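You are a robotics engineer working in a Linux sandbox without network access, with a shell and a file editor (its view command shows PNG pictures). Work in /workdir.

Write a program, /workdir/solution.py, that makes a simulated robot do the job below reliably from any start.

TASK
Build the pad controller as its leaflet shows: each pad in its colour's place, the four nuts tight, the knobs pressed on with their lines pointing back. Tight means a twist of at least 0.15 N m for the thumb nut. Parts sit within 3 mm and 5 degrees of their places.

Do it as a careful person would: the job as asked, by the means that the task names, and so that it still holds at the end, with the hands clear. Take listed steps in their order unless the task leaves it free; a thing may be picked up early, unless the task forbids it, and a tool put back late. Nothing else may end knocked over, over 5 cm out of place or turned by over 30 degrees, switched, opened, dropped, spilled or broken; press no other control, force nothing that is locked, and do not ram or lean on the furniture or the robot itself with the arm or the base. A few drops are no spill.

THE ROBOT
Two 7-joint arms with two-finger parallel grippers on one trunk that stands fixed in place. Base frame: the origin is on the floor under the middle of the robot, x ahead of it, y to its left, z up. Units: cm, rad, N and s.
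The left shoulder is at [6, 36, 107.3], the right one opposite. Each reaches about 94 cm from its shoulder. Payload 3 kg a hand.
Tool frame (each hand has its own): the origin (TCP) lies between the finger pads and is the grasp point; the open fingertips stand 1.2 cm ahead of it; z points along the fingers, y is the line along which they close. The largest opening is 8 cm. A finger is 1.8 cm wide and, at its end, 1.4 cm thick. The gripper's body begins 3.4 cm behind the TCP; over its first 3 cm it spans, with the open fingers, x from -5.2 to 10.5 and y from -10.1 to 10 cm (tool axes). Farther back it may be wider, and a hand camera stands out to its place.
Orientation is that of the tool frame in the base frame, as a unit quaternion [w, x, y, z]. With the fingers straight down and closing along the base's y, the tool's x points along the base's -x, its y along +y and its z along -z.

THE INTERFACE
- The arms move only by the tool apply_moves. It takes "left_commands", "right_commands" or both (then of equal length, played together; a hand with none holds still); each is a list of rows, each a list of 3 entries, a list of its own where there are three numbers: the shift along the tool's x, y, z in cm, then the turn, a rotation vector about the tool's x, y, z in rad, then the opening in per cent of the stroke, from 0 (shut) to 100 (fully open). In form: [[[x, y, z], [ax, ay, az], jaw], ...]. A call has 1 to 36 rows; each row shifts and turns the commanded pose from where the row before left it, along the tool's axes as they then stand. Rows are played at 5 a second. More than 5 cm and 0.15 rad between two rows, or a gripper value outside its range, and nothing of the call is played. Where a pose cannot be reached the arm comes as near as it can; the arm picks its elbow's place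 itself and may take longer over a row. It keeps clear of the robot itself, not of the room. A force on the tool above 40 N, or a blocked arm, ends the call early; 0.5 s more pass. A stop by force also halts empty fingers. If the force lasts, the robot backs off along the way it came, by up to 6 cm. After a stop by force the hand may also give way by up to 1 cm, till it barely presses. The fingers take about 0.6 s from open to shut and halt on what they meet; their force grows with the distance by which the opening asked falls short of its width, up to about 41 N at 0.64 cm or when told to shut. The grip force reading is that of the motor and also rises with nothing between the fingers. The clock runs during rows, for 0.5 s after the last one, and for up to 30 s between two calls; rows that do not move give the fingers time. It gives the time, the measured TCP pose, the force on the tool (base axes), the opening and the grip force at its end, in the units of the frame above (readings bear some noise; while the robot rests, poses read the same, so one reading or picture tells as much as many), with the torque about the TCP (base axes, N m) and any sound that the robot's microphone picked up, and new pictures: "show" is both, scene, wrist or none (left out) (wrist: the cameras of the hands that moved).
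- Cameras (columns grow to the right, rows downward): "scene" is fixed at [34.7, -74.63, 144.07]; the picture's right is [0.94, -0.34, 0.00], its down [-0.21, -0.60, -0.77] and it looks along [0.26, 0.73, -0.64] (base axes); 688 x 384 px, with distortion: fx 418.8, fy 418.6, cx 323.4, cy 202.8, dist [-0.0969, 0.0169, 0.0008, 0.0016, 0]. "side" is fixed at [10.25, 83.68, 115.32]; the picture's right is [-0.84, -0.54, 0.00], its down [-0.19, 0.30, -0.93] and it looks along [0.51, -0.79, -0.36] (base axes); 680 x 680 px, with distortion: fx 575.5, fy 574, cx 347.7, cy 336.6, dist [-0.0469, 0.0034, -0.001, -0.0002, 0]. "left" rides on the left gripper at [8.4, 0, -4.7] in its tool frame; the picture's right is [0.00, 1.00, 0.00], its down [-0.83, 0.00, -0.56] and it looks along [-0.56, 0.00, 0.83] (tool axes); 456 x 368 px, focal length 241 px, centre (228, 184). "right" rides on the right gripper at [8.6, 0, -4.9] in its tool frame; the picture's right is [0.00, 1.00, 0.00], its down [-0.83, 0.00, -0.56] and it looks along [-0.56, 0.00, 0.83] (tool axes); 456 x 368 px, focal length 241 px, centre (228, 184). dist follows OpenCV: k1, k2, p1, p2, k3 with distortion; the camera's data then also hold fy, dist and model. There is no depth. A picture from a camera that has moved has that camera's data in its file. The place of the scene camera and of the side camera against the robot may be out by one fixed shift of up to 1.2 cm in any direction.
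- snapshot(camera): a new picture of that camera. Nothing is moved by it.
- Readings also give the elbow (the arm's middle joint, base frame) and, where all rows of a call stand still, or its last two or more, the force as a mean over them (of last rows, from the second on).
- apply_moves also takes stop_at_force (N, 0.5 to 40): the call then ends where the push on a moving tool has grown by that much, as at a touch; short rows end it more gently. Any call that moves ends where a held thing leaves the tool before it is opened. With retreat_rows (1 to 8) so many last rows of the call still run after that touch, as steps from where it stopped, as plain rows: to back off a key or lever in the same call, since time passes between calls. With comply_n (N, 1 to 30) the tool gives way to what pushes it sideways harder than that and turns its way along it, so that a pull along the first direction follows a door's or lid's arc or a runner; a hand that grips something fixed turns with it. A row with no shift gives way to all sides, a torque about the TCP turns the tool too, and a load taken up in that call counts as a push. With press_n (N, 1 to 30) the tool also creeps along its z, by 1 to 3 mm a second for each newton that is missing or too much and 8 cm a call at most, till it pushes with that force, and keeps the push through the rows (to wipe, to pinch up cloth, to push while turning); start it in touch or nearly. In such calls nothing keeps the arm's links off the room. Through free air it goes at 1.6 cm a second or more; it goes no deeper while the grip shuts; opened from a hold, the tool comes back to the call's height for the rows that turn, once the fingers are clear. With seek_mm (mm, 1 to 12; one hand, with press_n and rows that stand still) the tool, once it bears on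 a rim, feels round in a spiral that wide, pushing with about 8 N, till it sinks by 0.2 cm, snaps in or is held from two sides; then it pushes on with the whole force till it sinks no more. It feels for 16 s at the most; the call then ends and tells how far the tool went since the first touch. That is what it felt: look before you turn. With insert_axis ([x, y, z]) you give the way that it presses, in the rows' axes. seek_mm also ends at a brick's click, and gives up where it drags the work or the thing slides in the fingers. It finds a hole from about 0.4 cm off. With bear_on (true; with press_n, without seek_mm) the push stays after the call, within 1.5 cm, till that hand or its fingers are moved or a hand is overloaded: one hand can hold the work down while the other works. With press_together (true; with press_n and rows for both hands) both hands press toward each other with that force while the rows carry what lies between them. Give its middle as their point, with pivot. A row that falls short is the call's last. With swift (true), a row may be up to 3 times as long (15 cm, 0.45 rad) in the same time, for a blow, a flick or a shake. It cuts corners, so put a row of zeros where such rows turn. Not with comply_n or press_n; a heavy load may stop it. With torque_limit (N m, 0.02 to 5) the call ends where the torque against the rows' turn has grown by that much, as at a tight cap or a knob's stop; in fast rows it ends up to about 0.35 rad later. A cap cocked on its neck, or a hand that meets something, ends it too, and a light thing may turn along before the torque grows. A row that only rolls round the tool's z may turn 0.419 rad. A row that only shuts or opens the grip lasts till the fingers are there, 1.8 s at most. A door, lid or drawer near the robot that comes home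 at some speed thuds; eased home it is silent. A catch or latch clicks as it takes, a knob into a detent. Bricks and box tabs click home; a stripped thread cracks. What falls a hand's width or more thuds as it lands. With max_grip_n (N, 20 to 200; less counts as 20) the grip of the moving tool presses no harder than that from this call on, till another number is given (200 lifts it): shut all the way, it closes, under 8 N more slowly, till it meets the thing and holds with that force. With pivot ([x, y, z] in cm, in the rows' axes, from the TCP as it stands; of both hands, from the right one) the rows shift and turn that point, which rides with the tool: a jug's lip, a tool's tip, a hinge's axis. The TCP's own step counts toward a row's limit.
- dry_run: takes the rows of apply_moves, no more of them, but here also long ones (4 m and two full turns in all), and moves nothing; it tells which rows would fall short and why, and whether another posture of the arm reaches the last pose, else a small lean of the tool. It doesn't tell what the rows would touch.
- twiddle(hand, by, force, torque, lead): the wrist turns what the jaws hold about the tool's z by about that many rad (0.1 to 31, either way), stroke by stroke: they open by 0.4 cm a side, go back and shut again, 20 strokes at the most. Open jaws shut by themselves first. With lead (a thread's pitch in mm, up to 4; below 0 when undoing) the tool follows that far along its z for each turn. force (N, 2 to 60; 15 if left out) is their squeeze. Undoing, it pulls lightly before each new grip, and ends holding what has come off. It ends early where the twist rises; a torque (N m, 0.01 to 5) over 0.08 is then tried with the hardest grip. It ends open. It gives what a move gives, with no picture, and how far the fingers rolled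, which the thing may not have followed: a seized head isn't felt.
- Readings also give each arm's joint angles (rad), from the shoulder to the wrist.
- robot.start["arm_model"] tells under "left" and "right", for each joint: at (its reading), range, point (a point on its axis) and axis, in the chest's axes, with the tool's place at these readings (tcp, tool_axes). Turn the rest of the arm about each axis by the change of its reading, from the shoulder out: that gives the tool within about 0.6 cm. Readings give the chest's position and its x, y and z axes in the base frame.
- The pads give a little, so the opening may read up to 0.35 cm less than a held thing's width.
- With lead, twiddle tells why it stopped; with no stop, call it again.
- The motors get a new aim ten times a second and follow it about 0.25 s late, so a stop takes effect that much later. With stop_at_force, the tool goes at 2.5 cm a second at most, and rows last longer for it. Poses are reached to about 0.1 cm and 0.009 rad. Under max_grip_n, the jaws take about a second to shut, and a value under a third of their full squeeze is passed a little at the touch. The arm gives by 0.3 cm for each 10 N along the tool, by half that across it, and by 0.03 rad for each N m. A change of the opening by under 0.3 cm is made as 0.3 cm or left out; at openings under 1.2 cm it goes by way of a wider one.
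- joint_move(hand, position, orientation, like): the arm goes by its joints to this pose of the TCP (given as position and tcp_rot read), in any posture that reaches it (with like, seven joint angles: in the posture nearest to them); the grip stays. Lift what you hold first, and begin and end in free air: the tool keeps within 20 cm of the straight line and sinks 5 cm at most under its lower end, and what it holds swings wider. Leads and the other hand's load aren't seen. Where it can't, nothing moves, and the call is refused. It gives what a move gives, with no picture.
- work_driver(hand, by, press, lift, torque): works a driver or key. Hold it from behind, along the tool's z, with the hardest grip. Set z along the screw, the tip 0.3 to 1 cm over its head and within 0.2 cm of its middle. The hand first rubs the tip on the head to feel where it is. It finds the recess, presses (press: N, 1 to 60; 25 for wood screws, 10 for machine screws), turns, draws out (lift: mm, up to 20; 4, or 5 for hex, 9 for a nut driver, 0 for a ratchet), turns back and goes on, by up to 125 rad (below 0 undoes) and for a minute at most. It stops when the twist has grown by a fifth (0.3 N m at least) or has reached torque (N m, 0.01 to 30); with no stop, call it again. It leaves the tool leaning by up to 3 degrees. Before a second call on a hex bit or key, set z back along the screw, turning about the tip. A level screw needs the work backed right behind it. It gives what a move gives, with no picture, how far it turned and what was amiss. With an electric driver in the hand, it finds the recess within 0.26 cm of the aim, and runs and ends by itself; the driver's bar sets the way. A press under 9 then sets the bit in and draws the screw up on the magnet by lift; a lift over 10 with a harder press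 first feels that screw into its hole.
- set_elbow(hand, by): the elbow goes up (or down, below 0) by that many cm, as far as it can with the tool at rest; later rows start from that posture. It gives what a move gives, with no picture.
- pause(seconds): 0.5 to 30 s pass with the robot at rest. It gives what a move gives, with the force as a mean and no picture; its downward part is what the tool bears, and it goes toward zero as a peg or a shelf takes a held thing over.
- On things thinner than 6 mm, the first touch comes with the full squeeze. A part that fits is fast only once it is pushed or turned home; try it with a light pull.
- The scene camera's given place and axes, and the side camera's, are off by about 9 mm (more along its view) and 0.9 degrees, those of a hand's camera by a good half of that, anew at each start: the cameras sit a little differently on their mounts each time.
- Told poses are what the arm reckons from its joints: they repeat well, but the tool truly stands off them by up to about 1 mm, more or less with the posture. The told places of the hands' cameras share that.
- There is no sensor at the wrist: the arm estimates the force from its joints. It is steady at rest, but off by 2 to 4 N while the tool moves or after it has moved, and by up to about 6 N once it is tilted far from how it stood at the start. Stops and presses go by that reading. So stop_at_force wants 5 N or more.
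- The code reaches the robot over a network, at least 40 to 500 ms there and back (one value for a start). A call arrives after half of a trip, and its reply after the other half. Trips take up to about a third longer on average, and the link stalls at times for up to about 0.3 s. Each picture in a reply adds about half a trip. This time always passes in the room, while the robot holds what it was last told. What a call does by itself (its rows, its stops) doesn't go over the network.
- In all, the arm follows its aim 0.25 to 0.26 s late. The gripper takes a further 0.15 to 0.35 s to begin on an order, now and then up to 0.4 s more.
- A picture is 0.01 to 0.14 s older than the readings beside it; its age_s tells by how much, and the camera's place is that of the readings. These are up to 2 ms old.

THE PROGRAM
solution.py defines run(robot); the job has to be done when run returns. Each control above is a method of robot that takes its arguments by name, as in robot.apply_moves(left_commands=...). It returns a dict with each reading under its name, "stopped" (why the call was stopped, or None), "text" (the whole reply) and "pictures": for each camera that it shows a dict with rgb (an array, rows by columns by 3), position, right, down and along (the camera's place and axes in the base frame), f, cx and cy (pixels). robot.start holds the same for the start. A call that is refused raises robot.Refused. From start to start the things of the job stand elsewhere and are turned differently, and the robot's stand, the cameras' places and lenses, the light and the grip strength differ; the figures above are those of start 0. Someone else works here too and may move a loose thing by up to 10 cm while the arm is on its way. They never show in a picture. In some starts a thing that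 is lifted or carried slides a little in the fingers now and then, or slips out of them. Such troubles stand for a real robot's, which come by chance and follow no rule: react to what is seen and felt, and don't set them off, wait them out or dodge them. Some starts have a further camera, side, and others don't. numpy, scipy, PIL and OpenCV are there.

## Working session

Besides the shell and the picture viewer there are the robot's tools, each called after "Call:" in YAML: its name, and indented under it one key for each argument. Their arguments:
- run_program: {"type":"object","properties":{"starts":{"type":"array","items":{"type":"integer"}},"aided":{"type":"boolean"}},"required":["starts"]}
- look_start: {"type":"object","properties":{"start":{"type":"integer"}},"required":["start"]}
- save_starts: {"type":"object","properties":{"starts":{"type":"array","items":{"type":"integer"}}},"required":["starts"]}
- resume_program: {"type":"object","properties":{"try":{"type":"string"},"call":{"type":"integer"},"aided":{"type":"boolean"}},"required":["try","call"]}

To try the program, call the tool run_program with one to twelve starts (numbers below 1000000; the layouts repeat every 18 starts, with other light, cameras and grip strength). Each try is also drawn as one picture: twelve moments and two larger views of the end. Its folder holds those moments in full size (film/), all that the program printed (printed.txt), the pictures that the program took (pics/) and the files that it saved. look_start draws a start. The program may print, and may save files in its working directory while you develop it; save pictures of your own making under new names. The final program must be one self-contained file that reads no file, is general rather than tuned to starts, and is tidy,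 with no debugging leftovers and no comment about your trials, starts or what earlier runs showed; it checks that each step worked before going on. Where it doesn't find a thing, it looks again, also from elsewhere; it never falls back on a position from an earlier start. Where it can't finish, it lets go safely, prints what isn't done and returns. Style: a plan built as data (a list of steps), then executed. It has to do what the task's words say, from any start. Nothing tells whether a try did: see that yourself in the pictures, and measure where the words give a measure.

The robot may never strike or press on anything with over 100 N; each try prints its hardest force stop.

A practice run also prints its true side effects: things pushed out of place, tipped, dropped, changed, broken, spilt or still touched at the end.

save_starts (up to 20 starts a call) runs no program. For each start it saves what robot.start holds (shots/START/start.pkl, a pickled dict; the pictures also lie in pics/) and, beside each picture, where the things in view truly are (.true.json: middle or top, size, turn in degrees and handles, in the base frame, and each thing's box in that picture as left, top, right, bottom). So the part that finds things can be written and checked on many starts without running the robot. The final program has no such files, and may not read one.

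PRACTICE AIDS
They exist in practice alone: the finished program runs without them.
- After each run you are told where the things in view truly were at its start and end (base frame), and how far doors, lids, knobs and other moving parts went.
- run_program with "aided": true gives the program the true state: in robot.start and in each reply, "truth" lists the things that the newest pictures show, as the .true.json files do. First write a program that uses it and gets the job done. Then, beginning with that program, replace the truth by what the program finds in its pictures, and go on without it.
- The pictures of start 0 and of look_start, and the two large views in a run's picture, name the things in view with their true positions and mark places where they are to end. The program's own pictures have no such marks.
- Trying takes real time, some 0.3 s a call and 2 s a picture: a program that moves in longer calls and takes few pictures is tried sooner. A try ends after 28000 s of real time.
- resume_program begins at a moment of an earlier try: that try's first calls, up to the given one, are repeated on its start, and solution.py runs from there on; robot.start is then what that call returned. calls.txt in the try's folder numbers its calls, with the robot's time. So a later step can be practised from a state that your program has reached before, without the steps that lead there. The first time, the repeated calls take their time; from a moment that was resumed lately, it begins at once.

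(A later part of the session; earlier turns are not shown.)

```bash
cd /workdir; cat src/c_hand.py src/d_sight.py
```

```text
# ---------------------------------------------------------------- the hands

class Trouble(Exception):
    """A step has gone wrong."""


Load = namedtuple("Load", "name pose width")  # what a hand holds: its pose in the tool's frame, and the grip's width


class Hand:
    def __init__(self, robot, name):
        self.robot, self.name = robot, name
        self.side = 1 if name == "left" else -1
        self.shoulder = np.array(robot.start["chest position"]) + [6, 36 * self.side, 0]
        self.home = tool_pose([45, 40 * self.side, TABLE + 31])
        self.lens, self.rise, self.load = Lens(np.zeros(6), np.ones(3)), 0.0, None
        self.read(robot.start)
        self.aim, self.jaw = self.pose, 8.0

    def read(self, reply):
        axes = Rotation.from_quat(np.roll(reply[f"{self.name}_tcp_rot"], -1)).as_matrix()
        self.pose = pose_of(np.add(reply[f"{self.name}_position"], [0, 0, self.rise]), axes)
        self.width, self.force = reply[f"{self.name}_width"], np.array(reply[f"{self.name}_wrist_force"])
        self.reply = reply

    def has_dropped(self):
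        return self.load is not None and self.width < self.load.width - 0.45

    def easy_yaw(self, place):
        """The yaw at which the wrist is in the middle of its range."""
        return np.arctan2(place[1] - self.shoulder[1], place[0] - self.shoulder[0]) - 0.785 * self.side

    def split(self, pose):
        """A tool pose as place, tilt and yaw, the yaw counted through the wrist's range."""
        axis = np.cross([0, 0, -1], pose[:3, 2])
        tilt = unit(axis) * np.arctan2(np.linalg.norm(axis), -pose[2, 2])
        easy = self.easy_yaw(pose[:3, 3])
        return np.r_[pose[:3, 3], tilt, easy + wrap(yaw_of(turn(-tilt) @ pose[:3, :3]) - easy)]

    def between(self, start, end, share):
        now = (1 - share) * self.split(start) + share * self.split(end)
        return pose_of(now[:3], turn(now[3:6]) @ tool_pose(now[:3], now[6])[:3, :3])

    def strain(self, pose):
        """By how many cm a pose lies beyond the arm's easy reach."""
        wrist = pose[:3, 3] - 21.5 * pose[:3, 2] - self.shoulder
        stretch = np.linalg.norm(wrist - 8.8 * unit(wrist - (wrist @ pose[:3, 2]) * pose[:3, 2]))
        twist = abs(self.split(pose)[6] - self.easy_yaw(pose[:3, 3]))
        return max(0.0, stretch - 68.7, 25 - stretch, 20 * (twist - 2.65))

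    def reaches(self, place, spare=0.0):
        """Whether the fingers can take something at this place from straight above."""
        out = np.r_[spare * unit(np.subtract(place[:2], self.shoulder[:2])), 1.7]
        return self.strain(tool_pose(np.add(place, out), self.easy_yaw(place))) == 0

    def way(self, poses, step):
        """The poses of the rows that lead from the aim through the given poses."""
        for start, end in zip([self.aim, *poses], poses):
            span = self.split(end) - self.split(start)
            count = int(max(np.linalg.norm(span[:3]) / step, (np.linalg.norm(span[3:6]) + abs(span[6])) / 0.14)) + 1
            yield from (self.between(start, end, (row + 1) / count) for row in range(count))

    def rows(self, poses, step):
        way = [self.aim, *self.way(poses, step)]
        changes = [inverse(before) @ after for before, after in zip(way, way[1:])]
        return [[change[:3, 3].tolist(), turn_vector(change[:3, :3]).tolist(), self.jaw / 0.08] for change in changes]

    def play(self, *poses, step=4.5, rest=0, **options):
        """Moves the aim through the poses in straight lines; False where the move was stopped or fell short."""
        rows = self.rows([*poses] + [poses[-1]] * rest, step)
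        for first in range(0, len(rows), 36):
            self.read(self.robot.apply_moves(**{f"{self.name}_commands": rows[first:first + 36]}, **options))
            if self.reply["stopped"]:
                break
        miss = self.miss(poses[-1])
        arrived = not self.reply["stopped"] and np.linalg.norm(miss[:3]) < 1.4 and np.linalg.norm(miss[3:]) < 0.06
        self.aim = poses[-1] if arrived else self.pose
        if self.has_dropped():
            raise Trouble(f"the {self.load.name} has slipped out of the fingers")
        return arrived

    def go(self, *poses, step=4.5, rest=1, **options):
        """A move through free air. What the tool misses at its end is made up for in the next move."""
        if not self.play(*poses, step=step, rest=rest, **options):
            raise Trouble(f"the {self.name} hand didn't get where it was sent")
        miss = 0.6 * self.miss(self.aim)
        self.aim = pose_of(self.aim[:3, 3] - miss[:3], turn(-miss[3:]) @ self.aim[:3, :3])

    def miss(self, pose):
        return np.r_[pose[:3, 3] - self.pose[:3, 3], turn_vector(pose[:3, :3] @ self.pose[:3, :3].T)]

    def settle(self, pose, near=0.035, step=1.0):
        """Goes to the pose and makes up for the joints' friction."""
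        for _ in range(5):
            miss = self.miss(pose)
            if np.linalg.norm(miss[:2]) < near and abs(miss[2]) < 0.08 and abs(miss[3:]).max() < 0.0035:
                break
            self.go(pose, step=step)

    def lower(self, goal, stride=0.25, lag=0.15):
        """Feels its way straight down to the goal; returns the height over it at which the tool comes to rest."""
        while self.aim[2, 3] > goal[2, 3] + 0.01:
            aside = 0.5 * self.miss(goal)[:2]
            if not self.play(moved(self.aim, [*aside, -min(stride, self.aim[2, 3] - goal[2, 3])]), step=0.3, rest=1):
                break
            if self.pose[2, 3] - self.aim[2, 3] > lag:
                break
            self.aim = moved(self.aim, [*-aside, 0])
        return self.pose[2, 3] - goal[2, 3]

    def set_jaw(self, opening, **options):
        self.jaw = float(np.clip(opening, 0, 8))
        self.play(self.aim, **options)

    def release(self, opening):
        """Opens the fingers and draws them back."""
        self.load = None
        self.set_jaw(opening)
        self.play(nudged(self.aim, [0, 0, -0.8, 0, 0, 0]), step=0.4)
        self.go(nudged(self.aim, [0, 0, -3.2, 0, 0, 0]), step=1.5)

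    def picture(self):
        self.play(self.aim, show="wrist")
        return Picture(self.reply["pictures"][self.name], self.lens, self.pose[:3, 3], self.width)


def view_pose(target, distance, yaw, lean):
    """The tool pose at which the camera looks at the target."""
    axes = tool_pose(target, yaw, lean)[:3, :3]
    return pose_of(target - axes @ (distance * LENS_AXES[:, 2] + MOUNT[:3, 3]), axes)


def move_together(hands, shift, step):
    """Shifts both hands alike."""
    rows = {f"{hand.name}_commands": hand.rows([moved(hand.aim, shift)] * 2, step) for hand in hands}
    reply = hands[0].robot.apply_moves(**rows)
    for hand in hands:
        hand.read(reply)
        hand.aim = hand.pose if reply["stopped"] else moved(hand.aim, shift)


# ---------------------------------------------------------------- finding things

class Chart:
    """A level grid."""

    def __init__(self, low, high, step):
        self.low, self.step = np.array(low[:2], float), step
        self.places = np.stack(np.meshgrid(*(np.arange(low[k], high[k], step) for k in range(2)), indexing="ij"), -1)

    def pixels(self, picture, z):
        return picture.project(np.insert(self.places, 2, z, axis=-1))

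    def cells(self, places):
        return (np.asarray(places)[..., :2] - self.low) / self.step

    def read(self, values, places):
        cells = np.clip(self.cells(places).round().astype(int), 0, np.array(values.shape) - 1)
        return values[cells[..., 0], cells[..., 1]]

    def outline(self, places):
        mask = np.zeros(self.places.shape[:2], np.uint8)
        cv2.fillConvexPoly(mask, cv2.convexHull(self.cells(places)[:, ::-1].round().astype(np.int32)), 1)
        return mask > 0

    def clearance(self, taken):
        return self.step * cv2.distanceTransform(np.uint8(~taken), cv2.DIST_L2, cv2.DIST_MASK_PRECISE)


BENCH = Chart((20, -85), (115, 85), 0.25)

# A stencil is a colour and rectangles (middle, half sizes, weight) that have it (above 0) or lack it, painted in turn.
STENCILS = {
    "board": ("green", [((0, 0), (13.9, 8.8), -1), ((0, 0), SHEET, 1), ((0, -2.2), (9.2, 4.8), -0.3)]),
    "plate": ("white", [((0, 0), (13.9, 8.8), -1), ((0, 0), SHEET, 1), *((p, (1.6, 1.6), -1) for p in POCKETS)]),
    "base": ("black", [((0, 0), (14.1, 7.5), -1), ((0, 0), (12.6, 6.0), 1)]),
}


def match_stencil(name, pictures, z):
    """The level pose at which the stencil fits the pictures best, and how well (1 at the most)."""
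    colour, rectangles = STENCILS[name]
    votes = views = 0
    for picture in pictures:
        pixels, free = BENCH.pixels(picture, z), picture.free().astype(np.float32)
        votes = votes + sample(free * np.where(picture.shows(colour), 1, -1).astype(np.float32), pixels)
        views = views + sample(free, pixels)
    evidence = votes / np.maximum(views, 1)
    patch, best = Chart((-17, -17), (17.1, 17.1), BENCH.step).places, (-1, None)
    for yaw in np.radians(np.arange(0, 360, 3)):
        own, stencil = patch @ turn([0, 0, yaw])[:2, :2], np.zeros(patch.shape[:2], np.float32)
        for middle, half, weight in rectangles:
            stencil[(abs(own - middle) < half).all(axis=-1)] = weight
        scores = cv2.filter2D(evidence, -1, stencil, borderType=cv2.BORDER_CONSTANT) / abs(stencil).sum()
        if scores.max() > best[0]:
            best = scores.max(), level_pose(*BENCH.places.reshape(-1, 2)[scores.argmax()], z, yaw)
    return best[1], best[0]


def facing_front(base, pictures):
    """The base's pose, turned so that the longer of the two labels on its floor lies at the back."""
    ends = corners(np.r_[-4.6:-2.8:0.2, 2.8:4.6:0.2], np.r_[3.1:4.2:0.2], (0,))
    lead = 0
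    for picture in pictures:
        back, front = (picture.project(carry(base, ends * [1, side, 1]))[None] for side in (1, -1))
        if sample(picture.free(), np.r_[back, front]).all():
            lead += np.log(sample(picture.light, back).mean() / sample(picture.light, front).mean())
    return base @ level_pose(0, 0, 0, 0 if lead > 0 else np.pi)


def leaflet_orders(picture, base):
    """The colour orders, back row first, of the drawings of eight pads that the picture shows."""
    colours, pixels = [], []
    for colour in PAD_MIXES:
        _, _, sizes, middles = cv2.connectedComponentsWithStats(np.uint8(picture.shows(colour)) * picture.free())
        pixels += [middle for middle, size in zip(middles[1:], sizes[1:, cv2.CC_STAT_AREA]) if size >= 4]
        colours += [colour] * (len(pixels) - len(colours))
    places = carry(inverse(base), picture.on_level(np.reshape(pixels, (-1, 2)), base[2, 3] + 4))[:, :2]
    for first in places:
        for across, down in permutations([step for step in places - first if 0 < np.linalg.norm(step) < 4.5], 2):
            pitch = np.linalg.norm(across)
            if across[0] < 0.9 * pitch or -down[1] < abs(down[0]):
                continue
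            chosen = []
            for start in (first, first + down):
                for column in range(4):
                    misses = np.linalg.norm(places - (places[chosen[-1]] + across if column else start), axis=1)
                    chosen.append(misses.argmin() if misses.min() < 0.3 * pitch else -1)
            if min(chosen) >= 0:
                yield tuple(colours[index] for index in chosen)


@dataclass(eq=False)
class Part:
    """A nut, a knob or a pad, which goes by its colour."""
    name: str
    pose: np.ndarray
    doubts: int = 0

    @property
    def place(self):
        return carry(self.pose, [0, 0, KINDS[self.name].height / 2])

    def solid(self, margin=0.0):
        radius, height = KINDS[self.name].radius + margin, KINDS[self.name].height + margin
        if self.name in PAD_MIXES:
            return carry(self.pose, box((0, 0), (radius, radius), 0, height))
        return carry(self.pose, [(radius * np.cos(a), radius * np.sin(a), z) for a in around(12) for z in (0, height)])


def part_masks(picture):
    """For each kind of part, where its colour shows."""
    green = cv2.GaussianBlur(picture.light[..., 1], (0, 0), 0.8)
    glints = green > 2.0 * (cv2.medianBlur(np.uint8(200 * np.sqrt(green.clip(0, 1.6))), 61) / 200) ** 2
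    golden = picture.shows("brass", "yellow")
    masks = {name: picture.shows(name) for name in PAD_MIXES}
    masks.update(yellow=golden, nut=golden | glints & picture.shows("white", "wood"), knob=picture.shows("black"))
    return {name: opened(mask, 3) if name in PAD_MIXES else ~opened(~opened(mask, 3), 7) for name, mask in masks.items()}


def line_yaw(picture, pose):
    """The yaw that a knob at this pose has, going by the white line on its top."""
    yaws, radii = around(120)[:, None], np.linspace(0.3, 0.85, 8)
    points = np.stack([-radii * np.sin(yaws), radii * np.cos(yaws), 1.84 + 0 * radii * yaws], axis=-1)
    return yaw_of(pose) + yaws[sample(picture.light, picture.project(carry(pose, points))).mean(axis=(1, 2)).argmax(), 0]


def fit_part(part, pictures, spans=(6, 4, 3, 2, 1.5)):
    """Fits a part that stands upright."""
    shape, pose = SHAPES[part.name], part.pose
    if part.name in PAD_MIXES:
        return fit(shape, pose, pictures, LEVEL, spans)
    if part.name == "nut":
        return fit(shape, pose, pictures, (0, 1), spans)
    pose = fit(shape[:-12], pose, pictures, (0, 1), spans, tone=softened).pose
    return fit(shape, level_pose(*pose[:3, 3], line_yaw(pictures[-1], pose)), pictures, LEVEL, (2, 1.5), tone=softened)
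```

```bash
cd /workdir; cat src/e_scene.py src/f_moves.py
```

```text
# ---------------------------------------------------------------- what is known of the table

class Scene:
    def __init__(self):
        self.poses = {}  # of base, board and plate
        self.laid = []  # the sheets that lie on the base
        self.mounted = {}  # the small parts in their places, by their places in the kit
        self.loose = []
        self.front = 0.0  # the x at which the things on the table begin
        self.bare = np.zeros(BENCH.places.shape[:2], bool)  # where the table was last seen to be empty
        self.tall = ~self.bare  # where other people's things may stand that are higher than the kit's

    def set_pose(self, name, pose):
        """Takes note of a pose, and moves along what is assembled with that thing."""
        assembly = ["base", *self.laid]
        if name in assembly and name in self.poses:
            change = pose @ inverse(self.poses[name])
            change = level_pose(*(pose[:2, 3] - turn([0, 0, yaw_of(change)])[:2, :2] @ self.poses[name][:2, 3]), 0,
                                yaw_of(change))
            self.poses.update({other: change @ self.poses[other] for other in assembly})
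            for part in self.mounted.values():
                part.pose = change @ part.pose
        self.poses[name] = pose

    def seat_of(self, name):
        return moved(self.poses["base"], [0, 0, SEAT[name]])

    def solids(self, without=None):
        """The base and the sheets as convex solids."""
        return [carry(pose, box(middle, half, -FLOOR_HEIGHT if name == "base" else -0.2, top))
                for name, pose in self.poses.items() if name != without for middle, half, top in BLOCKS[name]]

    def ground(self, place):
        """The height at which a small part would lie at this place."""
        return max([TABLE] + [pose[2, 3] for name, pose in self.poses.items()
                              if (abs(carry(inverse(pose), [*place[:2], pose[2, 3]])[:2]) < SHEET).all()])

    def sightings(self, picture):
        """The loose parts that the picture shows in full, taken to stand upright."""
        free = (picture.free() > 0) & ~picture.cover(part.solid(0.15) for part in self.mounted.values())
        known = picture.shows("wood", "brass", "orange") | picture.cover(self.solids())
        rim = grown(picture.free() == 0, 3)
        for name, mask in part_masks(picture).items():
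            for contour in cv2.findContours(np.uint8(mask & free), cv2.RETR_EXTERNAL, cv2.CHAIN_APPROX_NONE)[0]:
                pixels, kind = contour[:, 0] + 0.5, KINDS[name]
                if len(pixels) < 16 or cv2.contourArea(contour) < 0.75 * cv2.contourArea(cv2.convexHull(contour)):
                    continue
                ground = self.ground(picture.on_level(pixels.mean(axis=0), TABLE + 2))
                outline = np.float32(picture.on_level(pixels, ground + 0.55 * kind.height)[:, :2])
                (x, y), sizes, angle = cv2.minAreaRect(outline)
                if not (kind.areas[0] < cv2.contourArea(outline) < kind.areas[1] and max(sizes) < 2 * min(sizes)):
                    continue
                inside = cv2.fillPoly(np.zeros(mask.shape, np.uint8), [contour], 1) > 0
                if not rim[inside].any() and known[grown(inside, 13) & ~grown(inside, 7)].mean() > 0.5:
                    found = fit_part(Part(name, level_pose(x, y, ground, np.radians(angle))), [picture], (4, 3, 2, 1.5))
                    holed = name in PAD_MIXES and not mask[~grown(~inside, 9)].all()
                    yield Part(name, found.pose, int(found.share < 0.6) + int(holed))

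    def note(self, pictures):
        """Brings the loose parts and the maps up to date with pictures from above."""
        fresh, bare, in_view = [], False, False
        for picture in pictures:
            parts = list(self.sightings(picture))
            fresh += [(100 * part.doubts + np.linalg.norm(part.place - picture.eye[:3, 3]), part) for part in parts]
            free, low = picture.free(), picture.shows("wood", "brass", "orange") & ~picture.woodwork
            solids = self.solids() + [part.solid(0.4) for part in [*parts, *self.mounted.values()]]
            low = ~grown(opened(~(low | grown(picture.cover(solids), 7)), 3), 3)
            self.tall &= sample(low * free, BENCH.pixels(picture, TABLE + 3.5)) == 0
            pixels = BENCH.pixels(picture, TABLE + 0.6)
            near = np.linalg.norm(BENCH.places - picture.eye[:2, 3], axis=-1) < picture.eye[2, 3] - TABLE
            in_view |= near & (sample(free, pixels) > 0)
            bare |= near & (sample((picture.shows("wood") & ~picture.woodwork) * free, pixels) > 0)
        self.bare = np.where(in_view, ~opened(~bare, 2), self.bare)
        inner = BENCH.clearance(~in_view)
        earlier, self.loose = [part for part in self.loose if BENCH.read(inner, part.place) < 3.5], []
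        for part in [part for _, part in sorted(fresh, key=lambda pair: pair[0])] + earlier:
            if all(other.name != part.name or apart(other.place, part.place) > 1.7 for other in self.loose):
                self.loose.append(part)

    def relief(self, without=None):
        """How high things stand, leaving out one part or sheet."""
        heights = np.where(self.bare, 0, TRESTLE_HEIGHT)
        if isinstance(without, Part):
            heights[BENCH.outline(without.solid(0.45))] = 0
        parts = [part for part in [*self.loose, *self.mounted.values()] if part is not without and not part.doubts]
        for solid in self.solids(without) + [part.solid() for part in parts]:
            heights = np.maximum(heights, BENCH.outline(solid) * (solid[:, 2].max() - TABLE))
        heights[opened(self.tall, 6) & (BENCH.places[..., 0] > self.front)] = 28
        return Relief(heights)


class Relief:
    def __init__(self, heights):
        self.heights, self.distances = heights, {}

    def clearance(self, points):
        """For each point, how far it is from anything that reaches its height; below 0 inside."""
        heights = points[..., 2] - TABLE
        levels = np.floor(np.clip(heights, 0, 6) / 0.25) * 0.25
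        clearance = np.where(heights < 0.1, 3 * (heights - 0.6), 99.0)
        for level in np.unique(levels):
            if level not in self.distances:
                taken = self.heights > level
                self.distances[level] = BENCH.clearance(taken) - BENCH.clearance(~taken) - BENCH.step / 2
            here = (levels == level) & (heights < self.heights.max())
            clearance[here] = np.minimum(clearance[here], BENCH.read(self.distances[level], points[here]))
        return clearance

    def crowding(self, poses, opening, load=None, headroom=0.0):
        """For each tool pose, by how many cm the gripper and its load come nearer to things than they should."""
        flank = [(0, TIP), (1.4, TIP), (1.5, 0.2), (1.6, -0.9), (2.3, -2.2)]
        fingers = [(x, side * (opening / 2 + out), z) for x in (-0.9, 0, 0.9) for side in (-1, 1) for out, z in flank]
        bar = corners((-5, -1, 3.5), np.linspace(-10, 10, 9), (-3.4, -10))
        body = np.vstack([bar, corners((6, 8.5, 10.5), (-2, 2), (-3.4, -7.5)), corners((-5, 5), (-5, 5), (-17, -26))])
        groups = [(fingers, 0.6, 0), (body, 1.8, 0.5)] + ([] if load is None else [(load, 0.6, 0)])
        return np.maximum(0, np.max([
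            margin - self.clearance(np.stack([carry(pose, points) for pose in poses]) - [0, 0, sag + headroom]).min(1)
            for points, margin, sag in groups], axis=0))


# ---------------------------------------------------------------- looking, fetching and carrying

Choice = namedtuple("Choice", "cost pose opening")
SURVEY = [(55, 42, -0.45), (55, 12, -0.45), (68, 12, 0), (70, 42, 0)]  # x, y (towards the hand's side) and lean
SECOND_SURVEY = [(47, 27, -0.5), (58, -3, -0.3), (74, 27, 0.1), (62, 55, -0.3)]


def load_solid(load):
    """Points of what a hand holds, in the tool's frame."""
    if load.name in KINDS:
        return Part(load.name, load.pose).solid()
    return carry(load.pose, corners(*(np.linspace(-half, half, 9) for half in SHEET), (-0.2,)))


def grips(part, tips):
    """Ways to take an upright part with the fingertips that high over its foot."""
    kind = KINDS[part.name]
    leans = (0, 0.15, 0.3, -0.15, -0.3, -0.45, -0.6, -0.7)
    for turned, lean, room, raised in product(around(4 if part.name in PAD_MIXES else 24), leans, (1.7, 0.9), (0, 0.4)):
        height = min(tips + raised, kind.height - 0.65) + 0.55 * np.cos(lean) + 0.9 * abs(np.sin(lean))
        pose = tool_pose(carry(part.pose, [0, 0, height]), yaw_of(part.pose) + np.pi / 2 + turned, lean)
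        askew = abs(wrap(turned)) if part.name == "knob" else 0
        cost = (3 + abs(lean) if lean else 0) + (2 if askew > 0.3 else askew) + 0.5 * (room < 1) + 2 * raised
        yield Choice(cost, nudged(pose, [0, 0, 0.55 - TIP, 0, 0, 0]), kind.width + room)


class Worker:
    def __init__(self, robot):
        self.hands = [Hand(robot, "left"), Hand(robot, "right")]
        self.scene = Scene()
        self.safe = None  # where parts may be set down
        self.kept_clear = np.zeros(BENCH.places.shape[:2], bool)

    def other(self, hand):
        return self.hands[1 - self.hands.index(hand)]

    def nearest_hand(self, place):
        return min(self.hands, key=lambda hand: apart(hand.shoulder, place))

    def choose(self, hand, choices, relief=None):
        """Of the choices, the cheapest once strain, crowding and the wrist's turn are counted in."""
        relief, yaw = relief or self.scene.relief(), hand.split(hand.aim)[6]
        best = Choice(np.inf, None, None)
        for choice in sorted(choices, key=lambda choice: choice.cost):
            if choice.cost >= best.cost:
                break
            cost = choice.cost + 10 * hand.strain(choice.pose) + 0.03 * abs(hand.split(choice.pose)[6] - yaw)
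            if cost < best.cost:
                cost += 3 * relief.crowding([choice.pose], choice.opening)[0]
                best = min(best, choice._replace(cost=cost), key=lambda choice: choice.cost)
        return best

    def travel(self, hand, goal, alone=True):
        """Goes to the goal by the lowest way that is clear, once the other hand has made room."""
        if alone:
            self.park(self.other(hand))
        relief = self.scene.relief(hand.load and hand.load.name)
        start, load, best = hand.aim, hand.load and load_solid(hand.load), (np.inf, None)
        for lift, bend in product((0, 1.5, 3, 5, 8, 30), (0, 9, 18)):
            cost = 0.03 * lift + 0.01 * bend
            if cost < best[0]:
                low = max(start[2, 3], goal[2, 3])
                top = max(low, min(low + lift, TABLE + 31))
                route = [moved(pose, [-back, 0, top - pose[2, 3]])
                         for pose, back in ((start, 0), (hand.between(start, goal, 0.5), bend), (goal, 0))] + [goal]
                way = list(hand.way(route, 1.5))
                cost += (relief.crowding(way, max(hand.jaw, hand.width), load, 0.7) ** 2).sum()
                cost += sum(max(0, hand.strain(pose) - 2) for pose in way[::4])
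                best = min(best, (cost, route), key=lambda pair: pair[0])
        hand.go(*best[1], step=2.5 if hand.load else 3.5)

    def park(self, hand):
        if np.linalg.norm(hand.miss(hand.home)[:3]) > 2:
            self.travel(hand, hand.home, alone=False)

    def look(self, hand, target, distance=24, lean=-0.6, yaw=None):
        """A picture of the target, from straight above unless another lean is asked for or needed."""
        hand.jaw, firm = 8.0, 0.1 if yaw is None else 1.0
        yaw = hand.split(hand.aim)[6] if yaw is None else yaw
        views = [Choice(firm * abs(wrap(turned)) + 4 * more, view_pose(target, distance, yaw + turned, lean + more), 8)
                 for turned, more in product(around(16), (0, 0.2, 0.4, 0.6))]
        self.travel(hand, self.choose(hand, views).pose)
        return hand.picture()

    def sweep(self, views):
        """Pictures of the whole table."""
        pictures = []
        for hand in self.hands:
            self.park(self.other(hand))
            self.park(hand)
            hand.jaw = 8.0
            for x, y, lean in views:
                hand.go(tool_pose([x, y * hand.side, TABLE + 30], 0, lean))
                pictures.append(hand.picture())
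            hand.go(hand.home)
        return pictures

    def choose_part(self, name, target):
        """The part of that name which is best taken to the target, and the hand for it."""
        def cost(pair):
            hand, part = pair
            detour = 25 * (not hand.reaches(part.pose[:3, 3])) + 12 * (not hand.reaches(target))
            in_the_way = self.scene.ground(part.place) > TABLE
            return (detour + 100 * part.doubts - 60 * in_the_way + apart(part.place, target)
                    + 0.05 * apart(hand.pose[:3, 3], part.place) + 2 * max(0, apart(hand.shoulder, part.place) - 76))

        for views in (None, SURVEY, SECOND_SURVEY):
            if views:
                self.scene.note(self.sweep(views))
            parts = [part for part in self.scene.loose if part.name == name and not part.doubts]
            if parts:
                return min(product(self.hands, parts), key=cost)
        raise Trouble(f"no {name} is to be found")

    def examine(self, hand, part):
        """Looks at a part from above; returns it as it lies now, or None where it isn't there."""
        picture = self.look(hand, part.place)
        self.scene.loose.remove(part)
        self.scene.note([picture])
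        near = [other for other in self.scene.loose if other.name == part.name and apart(other.place, part.place) < 3]
        return min(near, key=lambda other: apart(other.place, part.place), default=None)

    def pick(self, hand, part, tips=0.4):
        grip = self.choose(hand, grips(part, tips), self.scene.relief(part))
        hand.jaw = grip.opening
        self.travel(hand, nudged(grip.pose, [0, 0, -3.5, 0, 0, 0]))
        found = fit_part(part, [hand.picture()], (8, 6, 4, 3, 2))
        if found.share < 0.5 or apart(found.pose[:3, 3], part.pose[:3, 3]) > 0.7:
            raise Trouble(f"the {part.name} isn't as it was seen")
        held, part.pose = inverse(grip.pose) @ part.pose, found.pose
        pose = part.pose @ inverse(held)
        hand.go(nudged(pose, [0, 0, -2.2, 0, 0, 0]), step=1.5)
        if not hand.play(pose, step=0.5, rest=1, stop_at_force=12):
            hand.release(hand.jaw)
            raise Trouble(f"the fingers met something beside the {part.name}")
        hand.set_jaw(0, max_grip_n=20 if part.name in PAD_MIXES else 200)
        if abs(hand.width - KINDS[part.name].width) > 0.3:
            hand.release(grip.opening)
            raise Trouble(f"the fingers didn't close on the {part.name}")
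        self.scene.loose.remove(part)
        held[[0, 2], 3] = (inverse(hand.pose) @ part.pose)[[0, 2], 3]
        hand.load = Load(part.name, held, hand.width)
        hand.go(moved(hand.aim, [0, 0, 1]), step=0.5, rest=0)

    def free_spot(self, hand, receiver):
        """A place on the table with room for the fingers, near the hand and best within the receiver's reach."""
        room = BENCH.clearance((self.scene.relief().heights > 0) | self.kept_clear)
        costs = np.linalg.norm(BENCH.places - hand.pose[:2, 3], axis=-1) + 25 * np.maximum(0, 4.6 - room)
        costs += 4 * np.maximum(0, 13 - BENCH.clearance(self.scene.relief().heights > 4)) + 1000 * ~self.safe
        for arm, weight in ((hand, 30), (receiver, 8), (self.other(receiver), 0.5)):
            costs += weight * np.maximum(0, np.linalg.norm(BENCH.places - arm.shoulder[:2], axis=-1) - 74.5)
        return np.r_[BENCH.places.reshape(-1, 2)[costs.argmin()], TABLE]

    def set_aside(self, hand, receiver):
        """Stands the part that the hand holds on the table, turned so that the receiver can take it well."""
        spot, name = self.free_spot(hand, receiver), hand.load.name
        handy = receiver.easy_yaw(spot) - np.pi / 2
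        choices = [Choice(3.0 * (name == "knob" and abs(wrap(turned)) > 2.2),
                          level_pose(*spot, handy + turned) @ inverse(hand.load.pose), hand.width + 1)
                   for turned in around(24)]
        pose = self.choose(hand, choices).pose
        self.travel(hand, moved(pose, [0, 0, 1.6]))
        hand.lower(moved(pose, [0, 0, -0.15]), 0.35)
        self.scene.loose.append(Part(name, pose @ hand.load.pose))
        hand.release(hand.width + 1)

    def fetch(self, name, target, tips=0.4):
        """Takes up a part in a grip that suits the target, setting it down on the way where that is needed."""
        for _ in range(8):
            hand, part = self.choose_part(name, target)
            part = self.examine(hand, part)
            if part is None or part.doubts:
                continue
            self.pick(hand, part, tips if hand.reaches(target) else 0.4)
            held = hand.load.pose
            if hand.reaches(target) and held[2, 2] < -0.995 and (name != "knob" or held[0, 1] < -0.95):
                return hand
            self.set_aside(hand, hand if hand.reaches(target) else self.other(hand))
        raise Trouble(f"no {name} could be taken up as it is needed")
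```

```bash
cd /workdir; cat src/g_job.py; cat dev.py
```

```text
# ---------------------------------------------------------------- the steps of the job

class Builder(Worker):
    order = None  # the pads' colours, pocket by pocket

    def survey(self):
        """Finds everything, and learns how the hands' cameras sit."""
        scene, pictures = self.scene, []
        for hand in self.hands:
            hand.go(moved(hand.aim, [0, 0, max(0, hand.home[2, 3] - hand.aim[2, 3])]), hand.home)
        for views in (SURVEY, SECOND_SURVEY):
            pictures += self.sweep(views)
            for hand in self.hands:
                hand.lens.gains = white_balance([picture for picture in pictures if picture.lens is hand.lens])
            heights = {"base": FLOOR_HEIGHT, **{name: TRESTLE_HEIGHT + THICKNESS[name] for name in THICKNESS}}
            matches = {name: match_stencil(name, pictures, TABLE + height) for name, height in heights.items()}
            if min(score for _, score in matches.values()) > 0.55:
                break
        else:
            raise Trouble("base, board and plate aren't all to be found")
        scene.poses = {name: pose for name, (pose, _) in matches.items()}
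        self.take_stock(pictures)
        for hand in self.hands:
            pictures.append(self.calibrate(hand, pictures))
        base = fit(SHAPES["base"], scene.poses["base"], pictures, LEVEL, (6, 4, 3, 2), tone=hues).pose
        scene.poses["base"] = facing_front(base, pictures)
        self.take_stock(pictures)
        self.pictures = pictures

    def take_stock(self, pictures):
        scene = self.scene
        scene.tall[:] = True
        scene.note(pictures)
        scene.loose = [part for part in scene.loose if scene.ground(part.place) == TABLE]
        places = np.vstack([part.place for part in scene.loose if not part.doubts] + scene.solids())
        self.safe, scene.front = BENCH.outline(places), places[:, 0].min()

    def calibrate(self, hand, earlier):
        """Fits the camera's place on its mount, and the table's height, on the sheet that lies nearest."""
        name = min(THICKNESS, key=lambda name: apart(self.scene.poses[name][:3, 3], hand.shoulder))
        for _ in range(3):
            pictures = [self.look(hand, self.scene.poses[name][:3, 3], 27, -0.45, -1.2 * hand.side)]
            pose = match_stencil(name, pictures, self.scene.poses[name][2, 3])[0]
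            self.scene.poses[name] = pose = fit(SHAPES[name], pose, pictures, LEVEL, (10, 8, 6, 4)).pose
            for yaw in (-3.0, -1.5, 0.0):
                self.travel(hand, tool_pose(pose[:3, 3] + [0, 0, 6], yaw * hand.side))
                pictures.append(hand.picture())
            hand.lens.error = np.zeros(6)
            found = fit(SHAPES[name], pose, pictures, UPRIGHT, (16, 12, 10, 8, 6, 4, 3, 2, 1.5), calibrate=True)
            if found.share > 0.8:
                rise = TABLE + TRESTLE_HEIGHT + THICKNESS[name] - found.pose[2, 3]
                self.scene.poses[name] = moved(found.pose, [0, 0, rise])
                hand.rise, hand.aim = hand.rise + rise, moved(hand.aim, [0, 0, rise])
                for picture in earlier + pictures:
                    picture.tool = moved(picture.tool, [0, 0, rise * (picture.lens is hand.lens)])
                return pictures[0]
        raise Trouble(f"the {hand.name} camera couldn't be calibrated")

    def read_leaflet(self):
        base = self.scene.poses["base"]
        votes = Counter(order for picture in self.pictures for order in leaflet_orders(picture, base))
        for x, y in product((6, -6, 16, -16), (15, 22)):
            if votes and votes.most_common(1)[0][1] >= max(2, 0.7 * votes.total()):
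                self.order = votes.most_common(1)[0][0]
                return
            target = carry(base, [x, y, 2])
            votes.update(leaflet_orders(self.look(self.nearest_hand(target), target, 27, 0, yaw_of(base) + np.pi / 2), base))
        raise Trouble("the leaflet can't be read")

    def measure(self, hand):
        """Measures where the base and what lies on it stand, as this hand sees it."""
        scene = self.scene
        name = ["base", *scene.laid][-1]
        for _ in range(2):
            pose = scene.poses[name]
            pictures = [self.look(hand, pose[:3, 3], 23, -0.15, yaw_of(pose) + np.pi / 2 + yaw) for yaw in (-0.7, 0, 0.7)]
            hidden, tone = [part.solid() for part in scene.mounted.values()], hues if name == "base" else np.asarray
            found = fit(SHAPES[name], pose, pictures, LEVEL, (8, 6, 4, 3, 2), hidden, tone=tone)
            if found.share > 0.6:
                scene.set_pose(name, found.pose)
                if name != "plate":
                    studs = fit(stud_shape(1.1, 2.1), moved(found.pose, [0, 0, -SEAT.get(name, 0)]), pictures, LEVEL,
                                (3, 2, 1.5), tone=dimmed)
                    scene.poses["base"] = studs.pose if studs.share > 0.6 else scene.poses["base"]
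                return
            match = match_stencil(name, pictures, pose[2, 3])[0]
            scene.set_pose(name, level_pose(*match[:3, 3], yaw_of(pose) + wrap(yaw_of(match) - yaw_of(pose), np.pi)))
        raise Trouble(f"the {name} isn't to be found")

    def within_reach(self, base, spare):
        """Whether each part can be fitted by a hand if the base stands there."""
        scene = self.scene
        carriers = [self.nearest_hand(scene.poses[name][:3, 3]) for name in THICKNESS if name not in scene.laid]
        places = carry(base, [(*spot, 1) for spot in STUDS + SHAFTS + POCKETS])
        room = BENCH.read(BENCH.clearance(scene.relief().heights > 20), places).min()
        return (all(hand.reaches(base[:3, 3], spare) for hand in carriers) and room > 8.5 + spare
                and all(any(hand.reaches(place, spare) for hand in self.hands) for place in places))

    def draw_base(self):
        """Where the base stands too far off, clears the table before it and draws it near by its front studs."""
        scene = self.scene
        for _ in range(3):
            base = scene.poses["base"]
            if self.within_reach(base, 0):
                return
            pull = next((pull for pull in np.arange(1, 22, 0.5)
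                         if self.within_reach(base @ level_pose(0, -pull, 0), 0.8)), 22)
            self.clear(carry(base, box((0, -pull / 2 - 1), (14.8, 8.6 + pull / 2), 0, 0)))
            self.measure(self.hands[0])
            self.drag(pull)
            self.measure(self.hands[0])
        raise Trouble("the base is out of reach")

    def clear(self, area):
        self.kept_clear = BENCH.outline(area)
        gap, middle = BENCH.clearance(self.kept_clear), carry(self.scene.poses["base"], [0, -12, 0])
        for looked in range(14):
            parts = [part for part in self.scene.loose if not part.doubts and BENCH.read(gap, part.solid()).min() == 0
                     and carry(inverse(self.scene.poses["base"]), part.place)[1] < 0]
            if parts:
                hand = self.nearest_hand(parts[0].place)
                part = self.examine(hand, parts[0])
                if part and not part.doubts:
                    self.pick(hand, part)
                    self.set_aside(hand, hand)
            elif looked and middle is None:
                return
            else:
                self.scene.note([self.look(self.nearest_hand(middle), middle, 30)])
                middle = None
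        raise Trouble("the table before the base couldn't be cleared")

    def drag(self, pull):
        base = self.scene.poses["base"]
        holds = [base @ tool_pose([*stud, 2.4], yaw) for stud, yaw in zip(STUDS[2:], (0, np.pi))]
        for hand, hold in zip(self.hands, holds):
            hand.jaw = 3.0
            self.travel(hand, moved(hold, [0, 0, 3]), alone=hand is self.hands[0])
        try:
            for hand, hold in zip(self.hands, holds):
                if not hand.play(hold, step=0.5, rest=1, stop_at_force=12):
                    raise Trouble("the fingers met something beside a stud")
            for hand in self.hands:
                hand.set_jaw(0, max_grip_n=200)
            if any(not 0.25 < hand.width < 0.7 for hand in self.hands):
                raise Trouble("the fingers didn't close on the studs")
            for _ in range(4):
                move_together(self.hands, -pull / 4 * base[:3, 1], 0.7)
                if any(np.linalg.norm(hand.miss(hand.aim)[:3]) > 0.5 for hand in self.hands):
                    break
            self.scene.set_pose("base", moved(base, [*(self.hands[0].pose - holds[0])[:2, 3], 0]))
        finally:
            for hand in self.hands:
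                hand.release(3.0)
            self.kept_clear[:] = False

    def locate_sheet(self, hand, name):
        scene = self.scene
        for _ in range(3):
            pose = scene.poses[name]
            pictures = [self.look(hand, pose[:3, 3], 27, -0.4)]
            found = fit(SHAPES[name], pose, pictures, LEVEL, (8, 6, 4, 3, 2))
            if found.share > 0.75:
                scene.poses[name] = found.pose
                return
            scene.poses[name] = match_stencil(name, pictures, pose[2, 3])[0]
        raise Trouble(f"the {name} isn't to be found")

    def pick_sheet(self, hand, name):
        """Takes a sheet by the rib between its two middle back pockets or windows."""
        scene = self.scene
        height, width = {"board": (1.23, 0.97), "plate": (0.3, 1.19)}[name]
        relief, choices = scene.relief(name), []
        for yaw in (np.pi / 2, -np.pi / 2):
            grip = tool_pose([0, 0, height], yaw)
            placed = self.choose(hand, [Choice(0, scene.seat_of(name) @ grip, 2)], relief)
            choices.append(Choice(placed.cost, scene.poses[name] @ grip, 2.25))
        grip = self.choose(hand, choices, relief)
        held, hand.jaw = inverse(grip.pose) @ scene.poses[name], grip.opening
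        self.travel(hand, nudged(grip.pose, [0, 0, -3.5, 0, 0, 0]))
        found = fit(SHAPES[name], scene.poses[name], [hand.picture()], LEVEL, (8, 6, 4, 3, 2))
        if found.share < 0.6:
            raise Trouble(f"the {name} isn't as it was seen")
        scene.poses[name], pose = found.pose, found.pose @ inverse(held)
        hand.settle(nudged(pose, [0, 0, height - 2.0, 0, 0, 0]), 0.1)
        hand.lower(moved(pose, [0, 0, -0.25 * (name == "board")]), 0.35)
        hand.play(moved(hand.aim, [0, 0, hand.pose[2, 3] - hand.aim[2, 3] + 0.03]))
        hand.set_jaw(0, max_grip_n=200)
        if abs(hand.width - width) > 0.25:
            hand.release(grip.opening)
            raise Trouble(f"the fingers didn't close on the {name}")
        held[2, 3] = (inverse(hand.pose) @ found.pose)[2, 3]
        hand.load = Load(name, held, hand.width)
        hand.go(moved(hand.aim, [0, 0, 1]), step=0.3, rest=0)

    def check_sheet_in_hand(self, hand):
        picture, load = hand.picture(), hand.load
        starts = [nudged(picture.tool @ load.pose, [0, 0, -slide, 0, 0, 0]) for slide in (0, 0.4)]
        found = max((fit(SHAPES[load.name], start, [picture], ANY, (10, 7, 5, 3, 2)) for start in starts),
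                    key=lambda found: found.count)
        if found.share < 0.6:
            raise Trouble(f"the {load.name} isn't in the fingers as it should be")
        hand.load = load._replace(pose=inverse(picture.tool) @ found.pose)

    def lay_sheet(self, name):
        scene = self.scene
        hand = self.nearest_hand(scene.poses[name][:3, 3])
        self.measure(hand)
        self.locate_sheet(hand, name)
        self.pick_sheet(hand, name)
        seat = scene.seat_of(name)
        over = 2.4 + THICKNESS[name] + SEAT["board"] * (name == "plate") - SEAT[name]
        self.travel(hand, moved(seat @ inverse(hand.load.pose), [0, 0, over + 1.2]))
        self.check_sheet_in_hand(hand)
        hand.settle(moved(seat @ inverse(hand.load.pose), [0, 0, over + 0.2]), 0.02)
        hand.lower(moved(seat @ inverse(hand.load.pose), [0, 0, -0.1]))
        hand.release(hand.width + 0.6)
        pictures = [hand.picture(), self.look(hand, seat[:3, 3], 20, -0.1, yaw_of(seat) + np.pi / 2 + 0.7)]
        found = fit(SHAPES[name], seat, pictures, ANY, (12, 8, 5, 3, 2), [part.solid() for part in scene.mounted.values()])
        scene.poses[name] = found.pose
        if found.share < 0.6 or abs(carry(found.pose, box((0, 0), SHEET, 0, 0))[:, 2] - seat[2, 3]).max() > 0.3:
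            raise Trouble(f"the {name} doesn't lie flat on the base")
        scene.poses[name] = level_pose(*found.pose[:2, 3], seat[2, 3], yaw_of(found.pose))
        scene.laid.append(name)

    def bring_over(self, hand, spot, height, yaws):
        """Holds the part over its spot on the top sheet; returns the tool pose that puts it there."""
        scene, name = self.scene, self.scene.laid[-1]
        choices = [Choice(0, scene.poses[name] @ level_pose(*spot, 0, yaw) @ inverse(hand.load.pose), hand.width + 0.3)
                   for yaw in yaws]
        pose = self.choose(hand, choices).pose
        target = inverse(scene.poses[name]) @ pose @ hand.load.pose
        self.travel(hand, moved(pose, [0, 0, height]))
        picture = hand.picture()
        self.check_in_hand(hand, picture)
        hidden = [carry(picture.tool, load_solid(hand.load))] + [part.solid() for part in scene.mounted.values()]
        found = fit(SHAPES[name], scene.poses[name], [picture], LEVEL, (8, 6, 4, 3, 2), hidden)
        if found.share < 0.5:
            raise Trouble(f"the {name} isn't where it was")
        scene.set_pose(name, found.pose)
        return found.pose @ target @ inverse(hand.load.pose)

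    def check_in_hand(self, hand, picture):
        """Sees how far the part has slid in the fingers, and how a knob's line points."""
        load = hand.load
        freedoms, tone = ((2, 5), softened) if load.name == "knob" else ((2,), np.asarray)
        starts = [moved(picture.tool @ load.pose, [0, 0, -slide]) for slide in (0, 0.3, 0.6, 0.9)]
        found = max((fit(SHAPES[load.name], start, [picture], freedoms, (4, 3, 2), tone=tone) for start in starts),
                    key=lambda found: found.count)
        if found.share > 0.5:
            hand.load = load._replace(pose=inverse(picture.tool) @ found.pose)

    def check_seated(self, hand, name, spot, pose):
        """Makes sure that a part which has just been let go stands at the pose."""
        part = Part(name, pose)
        found = fit_part(part, [hand.picture()], (5, 3, 2))
        askew = abs(wrap(yaw_of(found.pose) - yaw_of(pose))) if name != "nut" else 0
        if found.share < 0.5 or apart(found.pose[:3, 3], pose[:3, 3]) > 0.2 or askew > 0.07:
            self.scene.loose.append(part)
            raise Trouble(f"the {name} doesn't sit as it should")
        self.scene.mounted[spot] = part

    def seat_pad(self, index):
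        scene, pocket, colour = self.scene, POCKETS[index], self.order[index]
        neighbours = [np.subtract(spot, pocket) for spot in scene.mounted if apart(spot, pocket) < 5]
        hemmed_in = all(any(abs(step[axis]) > 1 for step in neighbours) for axis in (0, 1))
        hand = self.fetch(colour, carry(scene.poses["board"], [*pocket, 0]), 0.8 if hemmed_in else 0.4)
        pose = self.bring_over(hand, pocket, 2.7, around(4))
        hand.settle(moved(pose, [0, 0, 1.65 if neighbours else 0.9]))
        hand.lower(moved(pose, [0, 0, -0.15]), 0.4)
        seated = pose @ hand.load.pose
        hand.release(hand.width + 0.4)
        self.check_seated(hand, colour, pocket, seated)

    def screw_nut(self, stud):
        scene = self.scene
        hand = self.fetch("nut", carry(scene.poses["plate"], [*stud, 0]))
        pose = self.bring_over(hand, stud, 2.6, around(12))
        hand.settle(moved(pose, [0, 0, 1.45]), 0.02)
        hand.lower(pose)
        seated, hand.load = pose @ hand.load.pose, None
        for _ in range(6):
            hand.read(hand.robot.twiddle(hand=hand.name, by=20, lead=0.8, torque=0.2))
            hand.aim, hand.jaw = hand.pose, hand.width
            if "rose to the torque" in hand.reply["text"]:
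                break
        else:
            raise Trouble("the nut doesn't get tight")
        hand.release(3.6)
        self.check_seated(hand, "nut", stud, seated)

    def press_knob(self, shaft):
        scene = self.scene
        hand = self.fetch("knob", carry(scene.poses["plate"], [*shaft, 0]), 0.5)
        pose = moved(self.bring_over(hand, shaft, 2.8, [0]), [0, 0, 0.12])
        hand.settle(moved(pose, [0, 0, 1.6]), 0.02)
        hand.lower(moved(pose, [0, 0, -1.2]), lag=1.0)
        seated = pose @ hand.load.pose
        hand.play(moved(hand.aim, [0, 0, hand.pose[2, 3] - hand.aim[2, 3]]))
        hand.release(3.0)
        self.check_seated(hand, "knob", shaft, seated)

    def recover(self):
        for hand in self.hands:
            if hand.load:
                raise Trouble("load")


PLAN = [
    ("find the parts", Builder.survey),
    ("read the leaflet", Builder.read_leaflet),
    ("bring the base within reach", Builder.draw_base),
    ("lay the board on the base", Builder.lay_sheet, "board"),
    *((f"seat pad {index + 1}", Builder.seat_pad, index) for index in (0, 1, 2, 3, 4, 6, 7, 5)),
    ("lay the face plate over the pads", Builder.lay_sheet, "plate"),
    *((f"tighten nut {index + 1}", Builder.screw_nut, STUDS[index]) for index in (0, 3, 1, 2)),
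    *((f"press on knob {index + 1}", Builder.press_knob, shaft) for index, shaft in enumerate(SHAFTS)),
]


def run(robot):
    builder = Builder(robot)
    for number, (title, action, *arguments) in enumerate(PLAN):
        for _ in range(3):
            try:
                action(builder, *arguments)
                break
            except Trouble as trouble:
                print(f"{title}: {trouble}")
                builder.recover()
        else:
            print("Not done:", "; ".join(step[0] for step in PLAN[number:]))
            break
    for hand in builder.hands:
        builder.park(hand)
import glob,pickle,json,sys,os
for _f in sorted(glob.glob('/workdir/src/[a-y]_*.py')): exec(compile(open(_f).read(),_f,'exec'))
from tools_m import montage,pk
np.set_printoptions(suppress=True,precision=3,linewidth=200)
def lens_axes(data): return Rotation.from_matrix(np.stack([data['right'],data['down'],data['along']],axis=1)).as_matrix()
def mkpic(d,lens,opening=8,mount=(8.55,0,-4.8)):
    C=lens_axes(d);R=C@LENS_AXES.T
    return Picture(d,lens,d['position']-R@np.array(mount),opening)
def srgb(p,g=1): return (np.clip(p.light*g,0,1)**(1/2.2)*255).astype(np.uint8)
def overlay(p,items,k=2,g=1,held=(),gamma=np.asarray):
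    I=cv2.resize(srgb(p,g),None,fx=k,fy=k,interpolation=cv2.INTER_CUBIC)
    fr=p.free(held)
    cs,_=cv2.findContours(cv2.resize(fr,None,fx=k,fy=k,interpolation=cv2.INTER_NEAREST),cv2.RETR_LIST,cv2.CHAIN_APPROX_NONE);cv2.drawContours(I,cs,-1,(0,255,0),1)
    for shape,pose in items:
        f=search_edges(shape,pose,p,gamma(cv2.GaussianBlur(p.light,(0,0),.5)),fr,1.5);uv=edge_pixels(shape,pose,p,p.eye)[0]
        for u,q,s,gd in zip(uv,f.pixels,f.seen,f.good):
            if s: cv2.circle(I,tuple((u*k-.5).round().astype(int).tolist()),1,(255,0,255) if gd and np.linalg.norm(u-q)<.9 else (0,255,255),-1)
    return I
def crop(p,items,P,r=40,k=5,g=1,gamma=np.asarray,held=()):
    I=overlay(p,items,k,g,held,gamma);u=(p.project(np.array(P))*k).astype(int);I=cv2.copyMakeBorder(I,r*k,r*k,r*k,r*k,0)
    u=np.clip(u,0,p.size*k)
    return I[u[1]:u[1]+2*r*k,u[0]:u[0]+2*r*k]
def ps(T): return f'[{T[0,3]:.3f} {T[1,3]:.3f} {T[2,3]:.3f} yaw {yaw_of(T):.4f} tilt {T[0,2]:.4f} {T[1,2]:.4f}]'
def dims(make,x0,pose,pics,freedoms=LEVEL,spans=(3,2,2,1.5,1.5),gamma=np.asarray):
    from scipy.optimize import least_squares
    names=list(x0);x=np.array([x0[n] for n in names],float);n=len(names)
    poses=pose if isinstance(pose,list) else [pose]
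    for span in spans:
        sh=make(**dict(zip(names,x)))
        F=[[search_edges(sh,T,p,gamma(cv2.GaussianBlur(p.light,(0,0),.5)),p.free(),span) for p in pics] for T in poses]
        def st(v):
            out=[]
            for i,T in enumerate(poses):
                c=np.zeros(6);c[list(freedoms)]=v[n+i*len(freedoms):n+(i+1)*len(freedoms)];out.append(nudged(T,c))
            return out
        def res(v):
            s=make(**dict(zip(names,v[:n])))
            return np.concatenate([((edge_pixels(s,T,p,p.eye)[0]-f.pixels)*f.normals).sum(1)[f.good] for T,ff in zip(st(v),F) for p,f in zip(pics,ff)]+[(v[:n]-x)*.3,v[n:]*.3])
        s=least_squares(res,np.r_[x,np.zeros(len(freedoms)*len(poses))],loss='cauchy',f_scale=.3,max_nfev=20)
        x=s.x[:n];poses=st(s.x)
    print(len(s.fun),np.median(abs(s.fun)).round(3),{a:round(float(b),3) for a,b in zip(names,x)})
    for T in poses[:4]: print('   ',ps(T))
    return make(**dict(zip(names,x))),poses
def lp(run,tag,lens=None):
    d=pickle.load(open(glob.glob(f'/workdir/runs/{run:03d}_*/{tag}.pk')[0],'rb'))
    T=d['told'];lens=lens or Lens(d['error'].copy(),np.ones(3))
    return Picture(dict(f=d['f'],cx=d['mid'][0],cy=d['mid'][1],position=T[:3,3],right=T[:3,0],down=T[:3,1],along=T[:3,2],rgb=d['raw']),lens,d['tool'][:3,3],d['opening'])
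def sh(run,tags,cols=3,scale=1.4,g=1.5,path='/workdir/tmp/m1.png'):
    montage([srgb(lp(run,t),g)[::-1,::-1] for t in tags.split()],cols,path,scale)
def lq(path,lens=None):
    d=pickle.load(open(path,'rb'));T=d['told'];lens=lens or Lens(d['error'].copy(),np.ones(3))
    return Picture(dict(f=d['f'],cx=d['mid'][0],cy=d['mid'][1],position=T[:3,3],right=T[:3,0],down=T[:3,1],along=T[:3,2],rgb=d['raw']),lens,d['tool'][:3,3],d['opening'])
def data(s):
    d=glob.glob(f'/workdir/runs/0[12][90]_start{s}')[0];P={}
    for h in 'lr':
        lens=Lens(np.zeros(6),np.ones(3))
        for k in 'sc':
            for i in range(4): P[f'{h}{k}{i}']=lq(f'{d}/{h}{k}{i}.pk',lens)
    return P,pickle.load(open(f'{d}/truth.pk','rb'))
def ortho(p,z,x=(30,105),y=(-72,60),s=6):
    X,Y=np.meshgrid(np.arange(x[1],x[0],-1/s),np.arange(y[1],y[0],-1/s),indexing='ij')
    W=np.stack([X,Y,0*X+z],-1);uv=p.project(W);d=W-p.eye[:3,3]
    return sample(p.light,uv),sample(p.free(),uv)*(-d[...,2]/np.linalg.norm(d,axis=-1))
def mosaic(pics,z=74,**k):
    O=[ortho(p,z,**k) for p in pics];I=np.stack([o[0] for o in O]);b=np.argmax([o[1] for o in O],0)
    return (np.clip(np.take_along_axis(I,b[None,...,None],0)[0]*1.5,0,1)**(1/2.2)*255).astype(np.uint8)
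COL=np.array([(255,0,0),(255,255,0),(0,0,255),(160,0,255),(0,160,0),(255,160,0),(110,80,50),(0,160,160),(255,90,0),(255,255,255),(0,0,0)],np.uint8)
def cal(s):
    P,T=data(s);o=pickle.load(open('/workdir/tmp/res.pk','rb'))[s]
    for h in 'lr': P[h+'s0'].lens.error,P[h+'s0'].lens.gains=o[h]
    return P,T,o
```

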